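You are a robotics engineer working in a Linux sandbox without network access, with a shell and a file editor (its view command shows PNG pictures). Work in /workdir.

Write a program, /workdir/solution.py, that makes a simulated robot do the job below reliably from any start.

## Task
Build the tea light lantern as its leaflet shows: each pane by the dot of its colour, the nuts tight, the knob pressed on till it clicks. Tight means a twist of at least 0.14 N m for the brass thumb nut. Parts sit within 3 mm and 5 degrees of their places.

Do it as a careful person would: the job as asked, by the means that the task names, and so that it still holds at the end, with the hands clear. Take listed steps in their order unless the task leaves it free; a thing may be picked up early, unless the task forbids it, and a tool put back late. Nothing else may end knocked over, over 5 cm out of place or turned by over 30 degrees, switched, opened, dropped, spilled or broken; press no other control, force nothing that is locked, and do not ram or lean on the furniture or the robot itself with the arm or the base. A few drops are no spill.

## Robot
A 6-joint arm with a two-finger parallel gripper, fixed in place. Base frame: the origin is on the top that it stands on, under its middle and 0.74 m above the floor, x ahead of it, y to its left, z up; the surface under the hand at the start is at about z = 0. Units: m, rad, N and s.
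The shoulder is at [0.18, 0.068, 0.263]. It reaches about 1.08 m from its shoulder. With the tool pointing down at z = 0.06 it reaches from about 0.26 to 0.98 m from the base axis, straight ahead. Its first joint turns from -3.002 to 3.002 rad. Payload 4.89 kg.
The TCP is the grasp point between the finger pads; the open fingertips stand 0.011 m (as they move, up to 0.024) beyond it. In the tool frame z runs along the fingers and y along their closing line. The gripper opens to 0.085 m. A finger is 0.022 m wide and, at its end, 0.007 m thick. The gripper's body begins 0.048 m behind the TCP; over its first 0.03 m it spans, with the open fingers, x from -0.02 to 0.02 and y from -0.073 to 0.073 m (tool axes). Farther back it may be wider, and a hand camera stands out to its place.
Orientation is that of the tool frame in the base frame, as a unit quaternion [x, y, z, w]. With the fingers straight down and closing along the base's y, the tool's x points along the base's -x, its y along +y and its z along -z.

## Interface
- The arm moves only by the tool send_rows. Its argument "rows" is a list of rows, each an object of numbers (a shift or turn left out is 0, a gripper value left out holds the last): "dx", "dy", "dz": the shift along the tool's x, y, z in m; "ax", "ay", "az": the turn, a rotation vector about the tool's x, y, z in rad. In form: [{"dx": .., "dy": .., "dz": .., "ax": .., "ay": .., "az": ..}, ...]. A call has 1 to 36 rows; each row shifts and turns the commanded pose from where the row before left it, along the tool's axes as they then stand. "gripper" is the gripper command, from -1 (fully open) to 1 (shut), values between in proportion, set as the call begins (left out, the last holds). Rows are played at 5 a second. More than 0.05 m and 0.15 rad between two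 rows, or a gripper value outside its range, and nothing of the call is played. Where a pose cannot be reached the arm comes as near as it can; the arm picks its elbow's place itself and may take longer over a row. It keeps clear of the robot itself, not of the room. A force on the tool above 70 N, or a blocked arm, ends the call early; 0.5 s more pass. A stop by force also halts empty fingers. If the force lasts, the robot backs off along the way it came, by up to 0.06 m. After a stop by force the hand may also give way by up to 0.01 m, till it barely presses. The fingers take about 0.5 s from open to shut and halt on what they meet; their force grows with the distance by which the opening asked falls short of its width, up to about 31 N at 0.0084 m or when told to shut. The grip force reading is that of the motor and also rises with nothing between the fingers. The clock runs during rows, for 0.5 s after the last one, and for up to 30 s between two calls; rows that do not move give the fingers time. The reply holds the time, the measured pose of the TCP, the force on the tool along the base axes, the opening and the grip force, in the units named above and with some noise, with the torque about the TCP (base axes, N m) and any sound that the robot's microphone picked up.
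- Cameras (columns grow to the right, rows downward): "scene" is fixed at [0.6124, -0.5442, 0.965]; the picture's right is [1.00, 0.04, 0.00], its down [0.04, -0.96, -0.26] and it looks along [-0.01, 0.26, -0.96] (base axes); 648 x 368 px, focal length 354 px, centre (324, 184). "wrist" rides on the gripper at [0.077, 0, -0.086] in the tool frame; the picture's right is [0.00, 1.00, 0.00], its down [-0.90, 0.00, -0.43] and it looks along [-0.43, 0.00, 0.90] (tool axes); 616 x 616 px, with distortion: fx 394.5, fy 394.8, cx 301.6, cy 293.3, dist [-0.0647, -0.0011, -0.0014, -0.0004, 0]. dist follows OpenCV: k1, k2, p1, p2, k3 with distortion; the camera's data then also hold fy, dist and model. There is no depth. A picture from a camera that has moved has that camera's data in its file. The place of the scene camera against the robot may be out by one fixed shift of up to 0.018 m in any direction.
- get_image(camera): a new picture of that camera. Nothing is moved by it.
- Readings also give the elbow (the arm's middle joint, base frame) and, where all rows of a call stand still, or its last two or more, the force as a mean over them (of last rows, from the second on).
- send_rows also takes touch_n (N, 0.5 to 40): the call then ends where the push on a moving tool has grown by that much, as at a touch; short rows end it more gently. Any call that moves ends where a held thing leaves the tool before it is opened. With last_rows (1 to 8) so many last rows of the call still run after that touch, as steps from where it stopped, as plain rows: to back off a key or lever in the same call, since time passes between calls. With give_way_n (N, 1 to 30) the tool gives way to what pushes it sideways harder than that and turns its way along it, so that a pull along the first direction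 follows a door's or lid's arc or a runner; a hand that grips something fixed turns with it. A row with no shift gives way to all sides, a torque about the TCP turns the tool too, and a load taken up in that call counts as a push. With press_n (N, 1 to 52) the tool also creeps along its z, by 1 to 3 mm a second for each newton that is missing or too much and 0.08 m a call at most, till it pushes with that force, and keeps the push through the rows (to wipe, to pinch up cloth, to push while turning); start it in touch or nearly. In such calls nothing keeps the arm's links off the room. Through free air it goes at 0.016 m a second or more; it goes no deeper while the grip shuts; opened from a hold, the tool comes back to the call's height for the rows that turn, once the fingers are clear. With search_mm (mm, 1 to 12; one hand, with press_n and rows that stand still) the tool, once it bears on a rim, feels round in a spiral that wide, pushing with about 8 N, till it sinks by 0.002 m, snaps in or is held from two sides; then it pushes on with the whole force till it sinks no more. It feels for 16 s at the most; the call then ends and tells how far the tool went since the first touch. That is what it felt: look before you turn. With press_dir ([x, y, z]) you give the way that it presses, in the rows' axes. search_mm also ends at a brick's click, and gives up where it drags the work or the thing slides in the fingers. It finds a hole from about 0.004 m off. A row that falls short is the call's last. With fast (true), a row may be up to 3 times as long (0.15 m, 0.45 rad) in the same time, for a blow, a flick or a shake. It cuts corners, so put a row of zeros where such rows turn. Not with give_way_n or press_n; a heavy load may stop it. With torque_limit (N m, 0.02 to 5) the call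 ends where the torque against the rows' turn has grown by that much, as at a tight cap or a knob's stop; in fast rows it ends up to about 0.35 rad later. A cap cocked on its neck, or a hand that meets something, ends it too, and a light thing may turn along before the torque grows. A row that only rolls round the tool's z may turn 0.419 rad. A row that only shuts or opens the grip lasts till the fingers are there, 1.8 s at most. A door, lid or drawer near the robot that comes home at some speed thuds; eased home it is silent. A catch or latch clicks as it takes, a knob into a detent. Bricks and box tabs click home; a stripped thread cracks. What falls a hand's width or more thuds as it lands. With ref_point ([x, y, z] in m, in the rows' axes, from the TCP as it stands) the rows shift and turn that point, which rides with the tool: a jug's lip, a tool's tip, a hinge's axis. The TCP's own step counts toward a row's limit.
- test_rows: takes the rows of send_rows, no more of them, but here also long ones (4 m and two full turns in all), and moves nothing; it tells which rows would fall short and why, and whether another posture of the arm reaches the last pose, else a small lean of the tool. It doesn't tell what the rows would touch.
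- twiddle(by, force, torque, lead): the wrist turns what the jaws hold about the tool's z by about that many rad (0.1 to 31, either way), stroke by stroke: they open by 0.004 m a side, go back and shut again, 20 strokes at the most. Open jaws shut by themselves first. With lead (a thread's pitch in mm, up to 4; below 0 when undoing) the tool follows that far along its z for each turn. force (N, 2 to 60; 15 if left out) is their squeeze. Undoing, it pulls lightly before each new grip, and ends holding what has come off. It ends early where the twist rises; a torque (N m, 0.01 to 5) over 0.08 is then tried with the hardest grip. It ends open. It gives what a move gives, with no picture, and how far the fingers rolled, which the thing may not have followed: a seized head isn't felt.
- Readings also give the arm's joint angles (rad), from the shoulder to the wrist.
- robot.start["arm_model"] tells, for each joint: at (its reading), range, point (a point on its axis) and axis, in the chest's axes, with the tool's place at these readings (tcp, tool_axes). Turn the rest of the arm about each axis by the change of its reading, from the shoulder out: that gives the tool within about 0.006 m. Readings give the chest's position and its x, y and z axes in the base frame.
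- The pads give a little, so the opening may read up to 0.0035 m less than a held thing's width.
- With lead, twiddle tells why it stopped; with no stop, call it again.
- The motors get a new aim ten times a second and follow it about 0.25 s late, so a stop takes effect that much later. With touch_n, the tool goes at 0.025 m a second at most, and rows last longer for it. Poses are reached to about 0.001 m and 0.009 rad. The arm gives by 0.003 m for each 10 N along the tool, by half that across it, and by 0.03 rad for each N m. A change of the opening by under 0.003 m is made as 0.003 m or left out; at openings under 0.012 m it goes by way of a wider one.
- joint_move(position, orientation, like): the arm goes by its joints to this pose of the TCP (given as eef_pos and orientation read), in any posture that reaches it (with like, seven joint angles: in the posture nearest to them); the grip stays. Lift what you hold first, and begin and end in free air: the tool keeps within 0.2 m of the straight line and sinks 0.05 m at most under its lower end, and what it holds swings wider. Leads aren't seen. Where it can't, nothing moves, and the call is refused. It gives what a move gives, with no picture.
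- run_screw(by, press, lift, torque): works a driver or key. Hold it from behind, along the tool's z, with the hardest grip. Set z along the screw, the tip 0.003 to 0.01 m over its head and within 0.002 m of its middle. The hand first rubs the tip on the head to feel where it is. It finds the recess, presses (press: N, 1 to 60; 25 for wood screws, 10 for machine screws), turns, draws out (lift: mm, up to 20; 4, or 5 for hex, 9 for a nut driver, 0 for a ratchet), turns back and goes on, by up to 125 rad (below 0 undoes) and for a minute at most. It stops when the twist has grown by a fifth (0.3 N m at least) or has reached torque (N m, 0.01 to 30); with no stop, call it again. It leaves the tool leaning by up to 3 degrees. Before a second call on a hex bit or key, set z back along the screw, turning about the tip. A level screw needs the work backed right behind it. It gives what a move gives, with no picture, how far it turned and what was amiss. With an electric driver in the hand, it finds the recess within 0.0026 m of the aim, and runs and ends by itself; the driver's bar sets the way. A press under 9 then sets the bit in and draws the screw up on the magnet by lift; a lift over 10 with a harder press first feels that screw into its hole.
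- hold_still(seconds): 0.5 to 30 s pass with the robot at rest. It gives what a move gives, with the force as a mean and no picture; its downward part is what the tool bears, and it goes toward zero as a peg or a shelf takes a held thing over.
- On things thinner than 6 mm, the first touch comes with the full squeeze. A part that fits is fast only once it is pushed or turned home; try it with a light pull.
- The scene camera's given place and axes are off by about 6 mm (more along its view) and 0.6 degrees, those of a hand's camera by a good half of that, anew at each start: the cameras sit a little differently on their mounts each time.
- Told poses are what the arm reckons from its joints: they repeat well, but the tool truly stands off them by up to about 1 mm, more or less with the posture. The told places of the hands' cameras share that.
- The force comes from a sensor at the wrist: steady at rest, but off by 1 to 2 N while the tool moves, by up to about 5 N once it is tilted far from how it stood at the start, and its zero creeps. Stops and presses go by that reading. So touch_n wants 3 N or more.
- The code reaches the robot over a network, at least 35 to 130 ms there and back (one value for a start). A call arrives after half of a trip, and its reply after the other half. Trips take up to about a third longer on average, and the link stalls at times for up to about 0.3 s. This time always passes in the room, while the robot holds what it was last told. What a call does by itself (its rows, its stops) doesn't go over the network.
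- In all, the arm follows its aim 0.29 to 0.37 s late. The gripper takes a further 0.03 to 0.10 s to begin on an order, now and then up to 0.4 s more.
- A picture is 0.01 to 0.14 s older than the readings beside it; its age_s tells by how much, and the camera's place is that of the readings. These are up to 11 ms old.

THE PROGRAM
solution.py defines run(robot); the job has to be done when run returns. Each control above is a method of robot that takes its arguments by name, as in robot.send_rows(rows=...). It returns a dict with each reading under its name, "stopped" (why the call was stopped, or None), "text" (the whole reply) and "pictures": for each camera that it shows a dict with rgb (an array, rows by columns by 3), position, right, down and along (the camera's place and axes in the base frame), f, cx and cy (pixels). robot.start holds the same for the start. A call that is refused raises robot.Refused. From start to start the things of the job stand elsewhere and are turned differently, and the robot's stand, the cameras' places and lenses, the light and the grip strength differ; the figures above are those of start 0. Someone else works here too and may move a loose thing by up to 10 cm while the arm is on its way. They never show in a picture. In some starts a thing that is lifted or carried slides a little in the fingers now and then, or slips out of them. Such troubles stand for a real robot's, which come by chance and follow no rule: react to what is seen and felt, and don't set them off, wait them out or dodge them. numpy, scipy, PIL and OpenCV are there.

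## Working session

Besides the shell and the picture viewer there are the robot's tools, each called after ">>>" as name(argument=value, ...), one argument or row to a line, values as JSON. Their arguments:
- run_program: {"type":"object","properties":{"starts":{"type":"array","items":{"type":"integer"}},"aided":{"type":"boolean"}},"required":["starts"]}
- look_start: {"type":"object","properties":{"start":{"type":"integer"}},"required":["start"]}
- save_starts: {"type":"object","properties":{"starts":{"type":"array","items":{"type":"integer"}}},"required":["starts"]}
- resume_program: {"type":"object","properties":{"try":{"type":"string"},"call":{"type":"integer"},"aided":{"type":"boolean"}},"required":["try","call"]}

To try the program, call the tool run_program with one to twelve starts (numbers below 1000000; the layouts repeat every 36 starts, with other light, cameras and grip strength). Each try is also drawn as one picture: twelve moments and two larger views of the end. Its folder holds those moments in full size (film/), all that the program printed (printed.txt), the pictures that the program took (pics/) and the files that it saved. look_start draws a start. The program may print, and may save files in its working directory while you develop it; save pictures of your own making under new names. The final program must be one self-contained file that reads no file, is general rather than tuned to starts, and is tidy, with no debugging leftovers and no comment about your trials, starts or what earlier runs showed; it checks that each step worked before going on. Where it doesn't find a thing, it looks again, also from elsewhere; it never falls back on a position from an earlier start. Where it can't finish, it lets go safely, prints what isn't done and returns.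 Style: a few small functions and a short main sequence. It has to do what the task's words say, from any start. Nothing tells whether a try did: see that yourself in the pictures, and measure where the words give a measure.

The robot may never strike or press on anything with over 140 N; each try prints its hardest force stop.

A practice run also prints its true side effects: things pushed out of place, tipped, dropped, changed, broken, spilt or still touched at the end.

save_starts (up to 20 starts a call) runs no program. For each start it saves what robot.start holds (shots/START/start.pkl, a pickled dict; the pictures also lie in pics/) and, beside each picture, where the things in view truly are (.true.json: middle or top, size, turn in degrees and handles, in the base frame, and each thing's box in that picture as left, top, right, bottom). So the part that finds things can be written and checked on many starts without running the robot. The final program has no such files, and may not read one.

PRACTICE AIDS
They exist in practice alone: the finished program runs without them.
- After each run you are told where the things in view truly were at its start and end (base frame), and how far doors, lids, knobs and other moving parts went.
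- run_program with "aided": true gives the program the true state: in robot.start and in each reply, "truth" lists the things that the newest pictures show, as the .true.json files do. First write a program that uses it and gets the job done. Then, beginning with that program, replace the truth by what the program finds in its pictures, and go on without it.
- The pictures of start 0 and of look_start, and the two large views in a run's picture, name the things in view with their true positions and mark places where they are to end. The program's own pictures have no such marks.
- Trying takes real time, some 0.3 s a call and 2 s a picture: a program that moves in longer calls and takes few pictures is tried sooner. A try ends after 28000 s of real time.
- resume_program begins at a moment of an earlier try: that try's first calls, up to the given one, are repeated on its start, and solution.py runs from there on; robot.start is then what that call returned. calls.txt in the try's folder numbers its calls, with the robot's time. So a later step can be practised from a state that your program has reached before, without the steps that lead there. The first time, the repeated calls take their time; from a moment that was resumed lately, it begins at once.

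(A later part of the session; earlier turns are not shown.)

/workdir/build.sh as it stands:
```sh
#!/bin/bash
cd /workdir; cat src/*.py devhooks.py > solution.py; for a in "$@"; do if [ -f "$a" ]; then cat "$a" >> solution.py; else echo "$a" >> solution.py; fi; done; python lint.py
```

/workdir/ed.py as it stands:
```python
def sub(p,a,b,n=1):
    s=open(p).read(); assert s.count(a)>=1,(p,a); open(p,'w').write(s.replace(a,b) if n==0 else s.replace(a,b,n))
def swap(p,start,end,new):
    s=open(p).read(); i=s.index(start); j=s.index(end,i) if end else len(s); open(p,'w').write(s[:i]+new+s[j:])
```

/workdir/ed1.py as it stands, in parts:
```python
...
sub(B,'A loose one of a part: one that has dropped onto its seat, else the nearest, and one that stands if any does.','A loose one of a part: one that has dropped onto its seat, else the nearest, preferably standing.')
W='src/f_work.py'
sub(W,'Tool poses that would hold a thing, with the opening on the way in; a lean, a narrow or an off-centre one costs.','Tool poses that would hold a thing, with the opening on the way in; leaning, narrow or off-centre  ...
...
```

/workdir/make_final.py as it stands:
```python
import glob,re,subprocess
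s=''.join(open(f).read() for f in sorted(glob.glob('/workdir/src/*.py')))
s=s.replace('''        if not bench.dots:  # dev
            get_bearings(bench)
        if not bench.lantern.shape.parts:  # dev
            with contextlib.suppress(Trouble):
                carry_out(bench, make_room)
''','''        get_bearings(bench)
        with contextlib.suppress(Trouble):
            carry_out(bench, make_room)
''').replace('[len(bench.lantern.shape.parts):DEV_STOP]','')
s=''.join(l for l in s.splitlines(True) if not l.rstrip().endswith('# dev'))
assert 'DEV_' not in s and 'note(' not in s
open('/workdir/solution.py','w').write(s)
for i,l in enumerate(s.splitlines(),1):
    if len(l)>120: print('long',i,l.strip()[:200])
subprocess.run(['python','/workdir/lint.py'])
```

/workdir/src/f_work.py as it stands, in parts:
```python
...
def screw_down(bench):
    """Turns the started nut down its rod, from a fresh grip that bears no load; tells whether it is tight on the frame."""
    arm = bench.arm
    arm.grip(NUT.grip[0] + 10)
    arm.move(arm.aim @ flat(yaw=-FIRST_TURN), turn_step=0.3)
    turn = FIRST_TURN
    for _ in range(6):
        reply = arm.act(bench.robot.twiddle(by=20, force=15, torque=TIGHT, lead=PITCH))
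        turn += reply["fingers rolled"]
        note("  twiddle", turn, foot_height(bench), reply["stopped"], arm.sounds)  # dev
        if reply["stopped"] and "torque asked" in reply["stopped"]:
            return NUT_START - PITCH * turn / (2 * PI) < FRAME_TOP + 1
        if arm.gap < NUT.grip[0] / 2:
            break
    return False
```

```bash
cd /workdir; python - <<'E'
from ed import *
sub('src/f_work.py','''"""Turns the started nut down its rod, from a fresh grip that bears no load; tells whether it is tight on the frame."""''','''"""Turns the started nut down from a fresh grip that bears no load; tells whether it is tight on the frame."""''')
E
python make_final.py; sed -n 1,100p solution.py; grep -n "#" solution.py | grep -v "# ------" ; grep -nE "note\(|show\(|dev|DEV|open\(|pickle" solution.py; sed -n '/^def run/,$p' solution.py
```

```text
unused []
"""Builds the tea light lantern of the leaflet with the wrist camera and the sense of touch.

Lengths are in millimetres, angles in radians and poses are 4 x 4 matrices in the base frame.
"""
import contextlib
import copy
import functools
import heapq
import itertools

import cv2
import numpy as np
from numpy.linalg import inv, norm
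from scipy.optimize import least_squares
from scipy.spatial.transform import Rotation

PI = np.pi
DEG = PI / 180
UP = np.array([0.0, 0.0, 1.0])


class Trouble(Exception):
    """A step did not work out."""


# ---------------------------------------------------------------- poses

def pose(shift=(0, 0, 0), turn=(0, 0, 0)):
    matrix = np.eye(4)
    matrix[:3, :3] = cv2.Rodrigues(np.array(turn, float))[0]
    matrix[:3, 3] = shift
    return matrix


def flat(x=0.0, y=0.0, z=0.0, yaw=0.0):
    return pose((x, y, z), (0, 0, yaw))


def pointing(point, yaw, lean=0.0):
    """Tool pose with the fingers down, leant towards the heading; the camera trails behind."""
    return flat(*point, yaw) @ pose(turn=(0, PI - lean, 0))


def raised(matrix, height):
    return flat(z=height) @ matrix


def apply(matrix, points):
    return np.asarray(points, float) @ matrix[:3, :3].T + matrix[:3, 3]


def turn_of(matrix):
    return Rotation.from_matrix(matrix[:3, :3]).as_rotvec()


def yaw_of(matrix):
    return np.arctan2(matrix[1, 0], matrix[0, 0])


def tilt_of(matrix):
    return np.arccos(np.clip(matrix[2, 2], -1, 1))


def wrap(angle):
    return (angle + PI) % (2 * PI) - PI


def unit(vectors):
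    return vectors / (norm(vectors, axis=-1, keepdims=True) + 1e-12)


def heading(yaw):
    return np.array([np.cos(yaw), np.sin(yaw), 0.0])


def bearing(point):
    return np.arctan2(point[1], point[0])


def swing(start, end):
    """The shortest turn that takes one direction into another."""
    axis = np.cross(start, end)
    return unit(axis) * np.arctan2(norm(axis), start @ end)


def best_first(options, judge):
    """Yields the arguments of (cost, arguments) options by rising cost.

    The judge adds to a cost or rules the option out with None; it is asked only as far as that matters.
    """
    queue = sorted((cost, index, False) for index, (cost, _) in enumerate(options))
    while queue:
        cost, index, judged = heapq.heappop(queue)
        if judged:
            yield options[index][1]
        elif (extra := judge(*options[index][1])) is not None:
            heapq.heappush(queue, (cost + extra, index, True))


# ---------------------------------------------------------------- shapes
203:        self.contrast = 0.87 if 0 < tilt < 180 else 1.0  # a part on its side shows fainter edges
234:TEA_LIGHT.inside[:, 2] = TEA_LIGHT.height  # only its top shows the wax
250:# A pane's lower corner, seen edge on; the upper lips of a post's grooves;
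251:# and what tells a cup's top from its bottom: the foot of its wall, or its wick.
680:# Hue in degrees, saturation and brightness of each material, all taken against the table's wood.
681:# The panes let the ground show through, so that some of them take two ranges.
841:# The loose parts: how many there are of each and how high they stand before the work begins.
1143:EDGE_GRIP_DROP = 44  # fingers on a pane's side edges have to stay above the rods; the grooves guide it from there
1144:NUT_START, PITCH = 111, 1  # the height at which a nut meets its thread, and its way per turn
1145:FIRST_TURN, TIGHT = 2.2, 0.2  # rad by which a nut is started, and N m at which it is left
def run(robot):
    bench = Bench(robot)
    try:
        get_bearings(bench)
        with contextlib.suppress(Trouble):
            carry_out(bench, make_room)
        for step in leaflet(bench.dots):
            carry_out(bench, fit_part, *step)
    except (Trouble, robot.Refused) as trouble:
        bench.faults.append(f"{trouble}, so the lantern has only {len(bench.lantern.shape.parts)} of its parts")
    withdraw(bench)
    print("Not done: " + "; ".join(bench.faults) + "." if bench.faults else "The lantern is built.")
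```

>>> run_program(
  starts=[93,94,95,96,97,98,99,100,101,102,103,104],
)

```text
start 93: the program ran to its end; ended at 1837 s after 817 calls; force stops 0; side effects: none; picture: runs/044_start93/film.png
truly, at the start (base frame, m): slate lantern base middle [0.589, -0.195, 0.056], turned 51.0 degrees; cork coaster middle [0.243, -0.07, 0.007], turned 62.0 degrees; tea light holder middle [0.371, -0.059, 0.007], turned 149.0 degrees; white tea light middle [0.58, -0.03, 0.014], turned -35.0 degrees; grooved post middle [0.393, -0.295, 0.039], turned -52.0 degrees; grooved post middle [0.473, -0.302, 0.039], turned 56.0 degrees; grooved post middle [0.448, -0.045, 0.039], turned -60.0 degrees; grooved post middle [0.405, 0.099, 0.039], turned -41.0 degrees; red pane middle [0.849, -0.336, 0.042], turned -35.0 degrees; yellow pane middle [0.801, -0.404, 0.042], turned -35.0 degrees; green pane middle [0.872, -0.303, 0.042], turned -35.0 degrees; blue pane middle [0.824, -0.371, 0.042], turned -35.0 degrees; top frame middle [0.508, 0.051, 0.017], turned -45.0 degrees; copper vent cowl middle [0.668, -0.072, 0.025], turned -57.0 degrees; brass thumb nut middle [0.672, -0.393, 0.009], turned -37.0 degrees; brass thumb nut middle [0.584, -0.356, 0.009], turned 23.0 degrees
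truly, at the end (base frame, m): slate lantern base middle [0.588, -0.191, 0.056], turned 52.0 degrees; grooved post middle [0.521, -0.199, 0.056], turned 142.0 degrees; grooved post middle [0.58, -0.124, 0.056], turned 50.0 degrees; top frame middle [0.588, -0.191, 0.1], turned -38.0 degrees; copper vent cowl middle [0.588, -0.19, 0.123], turned -80.0 degrees; brass thumb nut middle [0.655, -0.183, 0.114], turned -72.0 degrees; brass thumb nut middle [0.596, -0.259, 0.114], turned 17.0 degrees; brass thumb nut middle [0.52, -0.199, 0.114], turned 136.0 degrees; brass thumb nut middle [0.58, -0.124, 0.114], turned -101.0 degrees; wooden knob middle [0.588, -0.19, 0.153], turned -87.0 degrees; lantern leaflet middle [0.803, 0.021, 0.133], turned -46.0 degrees; frame rest middle [0.508, 0.051, 0.006], turned -45.0 degrees; pane rack middle [0.837, -0.353, 0.01], turned -35.0 degrees; wick pin middle [0.312, 0.103, 0.064], turned -45.0 degrees; wick pin middle [0.343, 0.134, 0.064], turned -45.0 degrees
The lantern is built.

start 94: the program ran to its end; ended at 1642 s after 822 calls; force stops 0; side effects: none; picture: runs/044_start94/film.png
truly, at the start (base frame, m): slate lantern base middle [0.634, -0.297, 0.056], turned 43.0 degrees; cork coaster middle [0.461, -0.31, 0.007], turned 65.0 degrees; tea light holder middle [0.275, -0.075, 0.007], turned 139.0 degrees; white tea light middle [0.571, -0.14, 0.014], turned 64.0 degrees; grooved post middle [0.374, -0.207, 0.039], turned 28.0 degrees; grooved post middle [0.55, -0.23, 0.039], turned 4.0 degrees; grooved post middle [0.456, -0.077, 0.039], turned 75.0 degrees; grooved post middle [0.423, -0.23, 0.039], turned 178.0 degrees; red pane middle [0.84, -0.424, 0.042], turned -43.0 degrees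; yellow pane middle [0.783, -0.486, 0.042], turned -43.0 degrees; green pane middle [0.867, -0.395, 0.042], turned -43.0 degrees; blue pane middle [0.811, -0.457, 0.042], turned -43.0 degrees; top frame middle [0.553, 0.009, 0.017], turned -53.0 degrees; copper vent cowl middle [0.736, -0.186, 0.025], turned 129.0 degrees; brass thumb nut middle [0.499, -0.443, 0.009], turned 3.0 degrees; brass thumb nut middle [0.67, -0.417, 0.009], turned -43.0 degrees
truly, at the end (base frame, m): slate lantern base middle [0.632, -0.295, 0.056], turned 42.0 degrees; top frame middle [0.632, -0.295, 0.1], turned -48.0 degrees; copper vent cowl middle [0.632, -0.295, 0.123], turned 96.0 degrees; brass thumb nut middle [0.629, -0.363, 0.114], turned -28.0 degrees; brass thumb nut middle [0.7, -0.298, 0.114], turned -136.0 degrees; brass thumb nut middle [0.635, -0.227, 0.114], turned -95.0 degrees; brass thumb nut middle [0.564, -0.292, 0.114], turned -144.0 degrees; wooden knob middle [0.632, -0.295, 0.153], turned -15.0 degrees; pane rack middle [0.825, -0.441, 0.01], turned -43.0 degrees; lantern leaflet middle [0.869, -0.044, 0.133], turned -44.0 degrees; frame rest middle [0.554, 0.01, 0.006], turned -53.0 degrees
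The lantern is built.

start 95: the program ran to its end; ended at 2128 s after 935 calls; force stops 0; side effects: none; picture: runs/044_start95/film.png
truly, at the start (base frame, m): slate lantern base middle [0.636, -0.268, 0.056], turned 54.0 degrees; cork coaster middle [0.482, -0.389, 0.007], turned -176.0 degrees; tea light holder middle [0.49, -0.213, 0.007], turned 86.0 degrees; white tea light middle [0.672, -0.075, 0.014], turned -142.0 degrees; grooved post middle [0.378, -0.087, 0.039], turned 135.0 degrees; grooved post middle [0.324, -0.046, 0.039], turned -98.0 degrees; grooved post middle [0.461, -0.299, 0.039], turned 125.0 degrees; grooved post middle [0.479, -0.137, 0.039], turned -15.0 degrees; red pane middle [0.812, -0.452, 0.042], turned -38.0 degrees; yellow pane middle [0.761, -0.518, 0.042], turned -38.0 degrees; green pane middle [0.837, -0.421, 0.042], turned -38.0 degrees; blue pane middle [0.785, -0.486, 0.042], turned -38.0 degrees; top frame middle [0.529, 0.022, 0.017], turned -50.0 degrees; copper vent cowl middle [0.712, -0.142, 0.025], turned 45.0 degrees; brass thumb nut middle [0.644, -0.489, 0.009], turned 155.0 degrees; brass thumb nut middle [0.718, -0.422, 0.009], turned 59.0 degrees
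truly, at the end (base frame, m): slate lantern base middle [0.634, -0.266, 0.056], turned 54.0 degrees; grooved post middle [0.645, -0.332, 0.056], turned -127.0 degrees; grooved post middle [0.568, -0.276, 0.056], turned 143.0 degrees; blue pane middle [0.606, -0.304, 0.057], turned -36.0 degrees; top frame middle [0.635, -0.266, 0.1], turned -37.0 degrees; copper vent cowl middle [0.634, -0.266, 0.123], turned 8.0 degrees; brass thumb nut middle [0.702, -0.256, 0.114], turned 164.0 degrees; brass thumb nut middle [0.645, -0.333, 0.114], turned 21.0 degrees; brass thumb nut middle [0.567, -0.276, 0.114], turned -41.0 degrees; brass thumb nut middle [0.624, -0.199, 0.114], turned -12.0 degrees; wooden knob middle [0.634, -0.266, 0.153], turned -21.0 degrees; lantern leaflet middle [0.842, -0.029, 0.133], turned -43.0 degrees; pane rack middle [0.799, -0.469, 0.01], turned -38.0 degrees
The lantern is built.

start 96: the program ran to its end; ended at 1536 s after 706 calls; force stops 0; side effects: none; picture: runs/044_start96/film.png
truly, at the start (base frame, m): slate lantern base middle [0.604, -0.404, 0.056], turned -49.0 degrees; cork coaster middle [0.521, -0.195, 0.007], turned -33.0 degrees; tea light holder middle [0.699, -0.54, 0.007], turned 98.0 degrees; white tea light middle [0.657, -0.188, 0.014], turned -32.0 degrees; grooved post middle [0.386, -0.113, 0.039], turned 146.0 degrees; grooved post middle [0.649, -0.292, 0.039], turned 177.0 degrees; grooved post middle [0.757, -0.294, 0.039], turned -83.0 degrees; grooved post middle [0.445, -0.135, 0.039], turned 128.0 degrees; red pane middle [0.89, -0.523, 0.042], turned -39.0 degrees; yellow pane middle [0.838, -0.587, 0.042], turned -39.0 degrees; green pane middle [0.916, -0.492,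 0.042], turned -39.0 degrees; blue pane middle [0.863, -0.556, 0.042], turned -39.0 degrees; top frame middle [0.62, -0.068, 0.017], turned -43.0 degrees; copper vent cowl middle [0.765, -0.198, 0.025], turned -40.0 degrees; brass thumb nut middle [0.751, -0.435, 0.009], turned 2.0 degrees; brass thumb nut middle [0.89, -0.324, 0.009], turned -118.0 degrees
truly, at the end (base frame, m): slate lantern base middle [0.603, -0.4, 0.056], turned -49.0 degrees; top frame middle [0.603, -0.4, 0.1], turned -49.0 degrees; copper vent cowl middle [0.604, -0.399, 0.123], turned -104.0 degrees; brass thumb nut middle [0.608, -0.332, 0.114], turned 14.0 degrees; brass thumb nut middle [0.671, -0.405, 0.114], turned 162.0 degrees; brass thumb nut middle [0.536, -0.395, 0.114], turned -131.0 degrees; brass thumb nut middle [0.599, -0.468, 0.114], turned -2.0 degrees; wooden knob middle [0.604, -0.399, 0.153], turned 26.0 degrees; pane rack middle [0.877, -0.539, 0.01], turned -39.0 degrees; frame rest middle [0.621, -0.068, 0.006], turned -43.0 degrees
The lantern is built.

start 97: the program ran to its end; ended at 1636 s after 719 calls; force stops 0; side effects: none; picture: runs/044_start97/film.png
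truly, at the start (base frame, m): slate lantern base middle [0.625, -0.243, 0.056], turned -48.0 degrees; cork coaster middle [0.494, -0.341, 0.007], turned -138.0 degrees; tea light holder middle [0.36, -0.35, 0.007], turned -52.0 degrees; white tea light middle [0.705, -0.158, 0.014], turned -114.0 degrees; grooved post middle [0.422, -0.13, 0.039], turned 157.0 degrees; grooved post middle [0.7, -0.075, 0.039], turned -25.0 degrees; grooved post middle [0.465, 0.072, 0.039], turned 97.0 degrees; grooved post middle [0.495, -0.128, 0.039], turned -47.0 degrees; red pane middle [0.802, -0.463, 0.042], turned -49.0 degrees; yellow pane middle [0.738, -0.517, 0.042], turned -49.0 degrees; green pane middle [0.832, -0.437, 0.042], turned -49.0 degrees; blue pane middle [0.769, -0.491, 0.042], turned -49.0 degrees; top frame middle [0.562, 0.001, 0.017], turned -36.0 degrees; copper vent cowl middle [0.934, -0.345, 0.025], turned 52.0 degrees; brass thumb nut middle [0.557, -0.457, 0.009], turned 121.0 degrees; brass thumb nut middle [0.59, -0.382, 0.009], turned 148.0 degrees
truly, at the end (base frame, m): slate lantern base middle [0.623, -0.241, 0.056], turned -49.0 degrees; grooved post middle [0.618, -0.309, 0.056], turned -139.0 degrees; grooved post middle [0.628, -0.174, 0.056], turned 41.0 degrees; grooved post middle [0.556, -0.237, 0.056], turned 131.0 degrees; red pane middle [0.588, -0.273, 0.057], turned -49.0 degrees; blue pane middle [0.592, -0.206, 0.057], turned 41.0 degrees; top frame middle [0.623, -0.242, 0.1], turned -49.0 degrees; copper vent cowl middle [0.623, -0.241, 0.123], turned 13.0 degrees; brass thumb nut middle [0.555, -0.237, 0.114], turned 115.0 degrees; brass thumb nut middle [0.628, -0.174, 0.114], turned 140.0 degrees; brass thumb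 nut middle [0.619, -0.309, 0.114], turned 158.0 degrees; brass thumb nut middle [0.691, -0.246, 0.114], turned -160.0 degrees; wooden knob middle [0.623, -0.241, 0.153], turned -145.0 degrees; frame rest middle [0.562, 0.001, 0.006], turned -36.0 degrees; lantern leaflet middle [0.869, -0.033, 0.133], turned -44.0 degrees; pane rack middle [0.785, -0.477, 0.01], turned -49.0 degrees
The lantern is built.

start 98: the program ran to its end; ended at 1881 s after 820 calls; force stops 0; side effects: none; picture: runs/044_start98/film.png
truly, at the start (base frame, m): slate lantern base middle [0.643, -0.326, 0.056], turned -48.0 degrees; cork coaster middle [0.468, -0.342, 0.007], turned 133.0 degrees; tea light holder middle [0.3, -0.334, 0.007], turned 21.0 degrees; white tea light middle [0.65, -0.163, 0.014], turned -61.0 degrees; grooved post middle [0.57, -0.149, 0.039], turned -134.0 degrees; grooved post middle [0.554, -0.442, 0.039], turned -7.0 degrees; grooved post middle [0.511, -0.189, 0.039], turned 63.0 degrees; grooved post middle [0.717, -0.237, 0.039], turned 161.0 degrees; red pane middle [0.808, -0.545, 0.042], turned -52.0 degrees; yellow pane middle [0.741, -0.596, 0.042], turned -52.0 degrees; green pane middle [0.839, -0.52, 0.042], turned -52.0 degrees; blue pane middle [0.773, -0.572, 0.042], turned -52.0 degrees; top frame middle [0.519, -0.041, 0.017], turned -43.0 degrees; copper vent cowl middle [0.396, -0.095, 0.025], turned 151.0 degrees; brass thumb nut middle [0.495, -0.445, 0.009], turned -57.0 degrees; brass thumb nut middle [0.719, -0.442, 0.009], turned 89.0 degrees
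truly, at the end (base frame, m): slate lantern base middle [0.643, -0.324, 0.056], turned -48.0 degrees; grooved post middle [0.575, -0.32, 0.056], turned 132.0 degrees; grooved post middle [0.639, -0.392, 0.056], turned -139.0 degrees; red pane middle [0.607, -0.355, 0.057], turned -48.0 degrees; blue pane middle [0.611, -0.288, 0.057], turned 41.0 degrees; top frame middle [0.643, -0.324, 0.1], turned -48.0 degrees; copper vent cowl middle [0.643, -0.324, 0.123], turned 147.0 degrees; brass thumb nut middle [0.575, -0.32, 0.114], turned -75.0 degrees; brass thumb nut middle [0.646, -0.256, 0.114], turned 164.0 degrees; brass thumb nut middle [0.711, -0.328, 0.114], turned -19.0 degrees; brass thumb nut middle [0.639, -0.392, 0.114], turned 75.0 degrees; wooden knob middle [0.643, -0.324, 0.153], turned 174.0 degrees; lantern leaflet middle [0.855, -0.1, 0.133], turned -45.0 degrees; pane rack middle [0.791, -0.558, 0.01], turned -52.0 degrees; frame rest middle [0.52, -0.04, 0.006], turned -43.0 degrees
The lantern is built.

start 99: the program ran to its end; ended at 1840 s after 816 calls; force stops 0; side effects: none; picture: runs/044_start99/film.png
truly, at the start (base frame, m): slate lantern base middle [0.621, -0.415, 0.056], turned 35.0 degrees; cork coaster middle [0.521, -0.207, 0.007], turned 8.0 degrees; tea light holder middle [0.679, -0.282, 0.007], turned 77.0 degrees; white tea light middle [0.759, -0.188, 0.014], turned -16.0 degrees; grooved post middle [0.63, -0.154, 0.039], turned 90.0 degrees; grooved post middle [0.513, -0.344, 0.039], turned 108.0 degrees; grooved post middle [0.483, -0.085, 0.039], turned 165.0 degrees; grooved post middle [0.399, -0.22, 0.039], turned 165.0 degrees; red pane middle [0.905, -0.499, 0.042], turned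 -45.0 degrees; yellow pane middle [0.846, -0.559, 0.042], turned -45.0 degrees; green pane middle [0.933, -0.471, 0.042], turned -45.0 degrees; blue pane middle [0.874, -0.53, 0.042], turned -45.0 degrees; top frame middle [0.603, -0.007, 0.017], turned -49.0 degrees; copper vent cowl middle [0.812, -0.36, 0.025], turned 140.0 degrees; brass thumb nut middle [0.752, -0.465, 0.009], turned 52.0 degrees; brass thumb nut middle [0.91, -0.352, 0.009], turned 96.0 degrees
truly, at the end (base frame, m): slate lantern base middle [0.619, -0.41, 0.056], turned 36.0 degrees; grooved post middle [0.608, -0.477, 0.056], turned -147.0 degrees; grooved post middle [0.63, -0.343, 0.056], turned 36.0 degrees; grooved post middle [0.552, -0.4, 0.056], turned 127.0 degrees; green pane middle [0.59, -0.372, 0.057], turned 36.0 degrees; blue pane middle [0.58, -0.438, 0.057], turned -54.0 degrees; top frame middle [0.62, -0.411, 0.1], turned -54.0 degrees; copper vent cowl middle [0.62, -0.41, 0.123], turned 86.0 degrees; brass thumb nut middle [0.63, -0.343, 0.114], turned 93.0 degrees; brass thumb nut middle [0.552, -0.4, 0.114], turned 67.0 degrees; brass thumb nut middle [0.608, -0.478, 0.114], turned 179.0 degrees; brass thumb nut middle [0.686, -0.421, 0.114], turned -171.0 degrees; wooden knob middle [0.62, -0.41, 0.153], turned -62.0 degrees; pane rack middle [0.89, -0.514, 0.01], turned -45.0 degrees
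The lantern is built.

start 100: the program ran to its end; ended at 1530 s after 709 calls; force stops 0; side effects: none; picture: runs/044_start100/film.png
truly, at the start (base frame, m): slate lantern base middle [0.64, -0.331, 0.056], turned -49.0 degrees; cork coaster middle [0.409, -0.379, 0.007], turned 167.0 degrees; tea light holder middle [0.541, -0.441, 0.007], turned 106.0 degrees; white tea light middle [0.589, -0.171, 0.014], turned 70.0 degrees; grooved post middle [0.462, -0.2, 0.039], turned -166.0 degrees; grooved post middle [0.51, -0.224, 0.039], turned 86.0 degrees; grooved post middle [0.352, -0.271, 0.039], turned 104.0 degrees; grooved post middle [0.769, -0.253, 0.039], turned -109.0 degrees; red pane middle [0.826, -0.515, 0.042], turned -41.0 degrees; yellow pane middle [0.771, -0.578, 0.042], turned -41.0 degrees; green pane middle [0.852, -0.484, 0.042], turned -41.0 degrees; blue pane middle [0.797, -0.548, 0.042], turned -41.0 degrees; top frame middle [0.497, -0.056, 0.017], turned -12.0 degrees; copper vent cowl middle [0.699, -0.196, 0.025], turned 130.0 degrees; brass thumb nut middle [0.662, -0.533, 0.009], turned 29.0 degrees; brass thumb nut middle [0.676, -0.458, 0.009], turned 12.0 degrees
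truly, at the end (base frame, m): slate lantern base middle [0.638, -0.328, 0.056], turned -49.0 degrees; grooved post middle [0.634, -0.396, 0.056], turned -139.0 degrees; grooved post middle [0.571, -0.323, 0.056], turned 131.0 degrees; grooved post middle [0.643, -0.26, 0.056], turned 41.0 degrees; red pane middle [0.603, -0.359, 0.057], turned -49.0 degrees; blue pane middle [0.607, -0.292, 0.057], turned 41.0 degrees; top frame middle [0.639, -0.328, 0.1], turned -49.0 degrees; copper vent cowl middle [0.639, -0.328, 0.123], turned 81.0 degrees; brass thumb nut middle [0.634, -0.396, 0.114], turned 10.0 degrees; brass thumb nut middle [0.706, -0.333, 0.114], turned -44.0 degrees; brass thumb nut middle [0.571, -0.324, 0.114], turned -13.0 degrees; brass thumb nut middle [0.643, -0.261, 0.114], turned -19.0 degrees; wooden knob middle [0.639, -0.328, 0.153], turned -60.0 degrees; lantern leaflet middle [0.879, -0.123, 0.133], turned -45.0 degrees; pane rack middle [0.812, -0.53, 0.01], turned -40.0 degrees; frame rest middle [0.497, -0.056, 0.006], turned -13.0 degrees
The lantern is built.

start 101: the program ran to its end; ended at 1576 s after 758 calls; force stops 0; side effects: none; picture: runs/044_start101/film.png
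truly, at the start (base frame, m): slate lantern base middle [0.626, -0.345, 0.056], turned -43.0 degrees; cork coaster middle [0.392, -0.255, 0.007], turned 129.0 degrees; tea light holder middle [0.509, -0.267, 0.007], turned -157.0 degrees; white tea light middle [0.579, -0.134, 0.014], turned -100.0 degrees; grooved post middle [0.339, -0.142, 0.039], turned 3.0 degrees; grooved post middle [0.566, -0.498, 0.039], turned 168.0 degrees; grooved post middle [0.703, -0.16, 0.039], turned -179.0 degrees; grooved post middle [0.471, -0.214, 0.039], turned 106.0 degrees; red pane middle [0.835, -0.516, 0.042], turned -44.0 degrees; yellow pane middle [0.777, -0.577, 0.042], turned -44.0 degrees; green pane middle [0.862, -0.487, 0.042], turned -44.0 degrees; blue pane middle [0.805, -0.548, 0.042], turned -44.0 degrees; top frame middle [0.446, -0.107, 0.017], turned -47.0 degrees; copper vent cowl middle [0.754, -0.243, 0.025], turned -105.0 degrees; brass thumb nut middle [0.696, -0.496, 0.009], turned -48.0 degrees; brass thumb nut middle [0.861, -0.352, 0.009], turned -147.0 degrees
truly, at the end (base frame, m): slate lantern base middle [0.627, -0.343, 0.056], turned -43.0 degrees; grooved post middle [0.559, -0.345, 0.056], turned 136.0 degrees; grooved post middle [0.625, -0.275, 0.056], turned 45.0 degrees; grooved post middle [0.629, -0.411, 0.056], turned -132.0 degrees; red pane middle [0.594, -0.378, 0.057], turned -43.0 degrees; blue pane middle [0.591, -0.311, 0.057], turned -133.0 degrees; top frame middle [0.627, -0.343, 0.1], turned -43.0 degrees; copper vent cowl middle [0.627, -0.343, 0.123], turned -43.0 degrees; brass thumb nut middle [0.629, -0.411, 0.114], turned -9.0 degrees; brass thumb nut middle [0.695, -0.341, 0.114], turned -169.0 degrees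; brass thumb nut middle [0.625, -0.275, 0.114], turned 75.0 degrees; brass thumb nut middle [0.559, -0.345, 0.114], turned -26.0 degrees; wooden knob middle [0.627, -0.343, 0.153], turned -119.0 degrees; lantern leaflet middle [0.855, -0.1, 0.133], turned -45.0 degrees; pane rack middle [0.82, -0.532, 0.01], turned -43.0 degrees; frame rest middle [0.446, -0.107, 0.006], turned -47.0 degrees
The lantern is built.

start 102: the program ran to its end; ended at 1664 s after 728 calls; force stops 0; side effects: none; picture: runs/044_start102/film.png
truly, at the start (base frame, m): slate lantern base middle [0.689, -0.311, 0.056], turned -51.0 degrees; cork coaster middle [0.349, -0.142, 0.007], turned 24.0 degrees; tea light holder middle [0.605, -0.467, 0.007], turned -79.0 degrees; white tea light middle [0.671, -0.165, 0.014], turned -40.0 degrees; grooved post middle [0.514, -0.2, 0.039], turned 11.0 degrees; grooved post middle [0.564, 0.048, 0.039], turned 169.0 degrees; grooved post middle [0.739, -0.13, 0.039], turned -170.0 degrees; grooved post middle [0.465, -0.309, 0.039], turned 140.0 degrees; red pane middle [0.861, -0.468, 0.042], turned -43.0 degrees; yellow pane middle [0.803, -0.53, 0.042], turned -43.0 degrees; green pane middle [0.888, -0.439, 0.042], turned -43.0 degrees; blue pane middle [0.831, -0.5, 0.042], turned -43.0 degrees; top frame middle [0.589, -0.087, 0.017], turned -59.0 degrees; copper vent cowl middle [0.804, -0.205, 0.025], turned 129.0 degrees; brass thumb nut middle [0.754, -0.58, 0.009], turned 165.0 degrees; brass thumb nut middle [0.778, -0.391, 0.009], turned -19.0 degrees
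truly, at the end (base frame, m): slate lantern base middle [0.687, -0.309, 0.056], turned -51.0 degrees; grooved post middle [0.619, -0.301, 0.056], turned 130.0 degrees; grooved post middle [0.694, -0.242, 0.056], turned 39.0 degrees; grooved post middle [0.68, -0.377, 0.056], turned -141.0 degrees; red pane middle [0.649, -0.338, 0.057], turned -52.0 degrees; blue pane middle [0.657, -0.271, 0.057], turned 38.0 degrees; top frame middle [0.687, -0.309, 0.1], turned -51.0 degrees; copper vent cowl middle [0.686, -0.309, 0.123], turned 93.0 degrees; brass thumb nut middle [0.754, -0.317, 0.114], turned 136.0 degrees; brass thumb nut middle [0.679, -0.377, 0.114], turned -82.0 degrees; brass thumb nut middle [0.694, -0.242, 0.114], turned -132.0 degrees; brass thumb nut middle [0.619, -0.301, 0.114], turned -11.0 degrees; wooden knob middle [0.686, -0.309, 0.153], turned -10.0 degrees; pane rack middle [0.846, -0.485, 0.01], turned -43.0 degrees; frame rest middle [0.59, -0.087, 0.006], turned -59.0 degrees; lantern leaflet middle [0.925, -0.1, 0.133], turned -45.0 degrees
The lantern is built.

start 103: the program ran to its end; ended at 3079 s after 1425 calls; force stops 0; side effects: none; picture: runs/044_start103/film.png
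truly, at the start (base frame, m): slate lantern base middle [0.582, -0.321, 0.056], turned 170.0 degrees; cork coaster middle [0.349, -0.162, 0.007], turned -110.0 degrees; tea light holder middle [0.502, -0.169, 0.007], turned -107.0 degrees; white tea light middle [0.618, -0.138, 0.014], turned 59.0 degrees; grooved post middle [0.36, -0.249, 0.039], turned 145.0 degrees; grooved post middle [0.423, -0.394, 0.039], turned 111.0 degrees; grooved post middle [0.554, -0.073, 0.039], turned 96.0 degrees; grooved post middle [0.458, -0.123, 0.039], turned 163.0 degrees; red pane middle [0.771, -0.499, 0.042], turned -35.0 degrees; yellow pane middle [0.723, -0.567, 0.042], turned -35.0 degrees; green pane middle [0.795, -0.466, 0.042], turned -35.0 degrees; blue pane middle [0.746, -0.535, 0.042], turned -35.0 degrees; top frame middle [0.505, 0.031, 0.017], turned -67.0 degrees; copper vent cowl middle [0.685, -0.191, 0.025], turned -44.0 degrees; brass thumb nut middle [0.61, -0.484, 0.009], turned 62.0 degrees; brass thumb nut middle [0.776, -0.366, 0.009], turned 60.0 degrees
truly, at the end (base frame, m): slate lantern base middle [0.582, -0.321, 0.056], turned 170.0 degrees; cork coaster middle [0.582, -0.321, 0.024], turned -76.0 degrees; tea light holder middle [0.582, -0.322, 0.033], turned -103.0 degrees; white tea light middle [0.535, -0.495, 0.019], turned 93.0 degrees; grooved post middle [0.36, -0.249, 0.039], turned 145.0 degrees; grooved post middle [0.423, -0.394, 0.039], turned 111.0 degrees; grooved post middle [0.554, -0.073, 0.039], turned 96.0 degrees; grooved post middle [0.458, -0.123, 0.039], turned 163.0 degrees; red pane middle [0.771, -0.499, 0.042], turned -35.0 degrees; yellow pane middle [0.723, -0.567, 0.042], turned -35.0 degrees; green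 pane middle [0.795, -0.466, 0.042], turned -35.0 degrees; blue pane middle [0.746, -0.535, 0.042], turned -35.0 degrees; top frame middle [0.505, 0.031, 0.017], turned -67.0 degrees; copper vent cowl middle [0.685, -0.191, 0.025], turned -44.0 degrees; brass thumb nut middle [0.61, -0.484, 0.009], turned 62.0 degrees; brass thumb nut middle [0.776, -0.366, 0.009], turned 60.0 degrees
Not done: no grasp of the tea light suits its place, so the lantern has only 2 of its parts.

start 104: the program ran to its end; ended at 1390 s after 664 calls; force stops 0; side effects: none; picture: runs/044_start104/film.png
truly, at the start (base frame, m): slate lantern base middle [0.596, -0.317, 0.056], turned -51.0 degrees; cork coaster middle [0.464, -0.448, 0.007], turned -91.0 degrees; tea light holder middle [0.427, -0.106, 0.007], turned -126.0 degrees; white tea light middle [0.506, -0.213, 0.014], turned 88.0 degrees; grooved post middle [0.45, -0.295, 0.039], turned 79.0 degrees; grooved post middle [0.306, -0.309, 0.039], turned -2.0 degrees; grooved post middle [0.38, -0.153, 0.039], turned 171.0 degrees; red pane middle [0.814, -0.472, 0.042], turned -42.0 degrees; yellow pane middle [0.759, -0.534, 0.042], turned -42.0 degrees; green pane middle [0.841, -0.442, 0.042], turned -42.0 degrees; blue pane middle [0.785, -0.504, 0.042], turned -42.0 degrees; top frame middle [0.508, -0.02, 0.017], turned -45.0 degrees; copper vent cowl middle [0.71, -0.214, 0.025], turned -70.0 degrees; brass thumb nut middle [0.615, -0.523, 0.009], turned -76.0 degrees; brass thumb nut middle [0.564, -0.464, 0.009], turned 19.0 degrees; brass thumb nut middle [0.712, -0.401, 0.009], turned -23.0 degrees
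truly, at the end (base frame, m): slate lantern base middle [0.594, -0.317, 0.056], turned -50.0 degrees; grooved post middle [0.599, -0.25, 0.056], turned 41.0 degrees; grooved post middle [0.588, -0.385, 0.056], turned -139.0 degrees; grooved post middle [0.526, -0.312, 0.056], turned 132.0 degrees; red pane middle [0.558, -0.349, 0.057], turned -50.0 degrees; blue pane middle [0.563, -0.281, 0.057], turned 40.0 degrees; top frame middle [0.594, -0.318, 0.1], turned -50.0 degrees; copper vent cowl middle [0.595, -0.318, 0.123], turned -104.0 degrees; brass thumb nut middle [0.526, -0.312, 0.114], turned -99.0 degrees; brass thumb nut middle [0.588, -0.385, 0.114], turned -3.0 degrees; brass thumb nut middle [0.599, -0.249, 0.114], turned 16.0 degrees; brass thumb nut middle [0.661, -0.323, 0.114], turned 68.0 degrees; wooden knob middle [0.595, -0.318, 0.153], turned 135.0 degrees; pane rack middle [0.8, -0.488, 0.01], turned -42.0 degrees; lantern leaflet middle [0.785, -0.038, 0.133], turned -43.0 degrees; frame rest middle [0.508, -0.02, 0.006], turned -45.0 degrees
The lantern is built.
```

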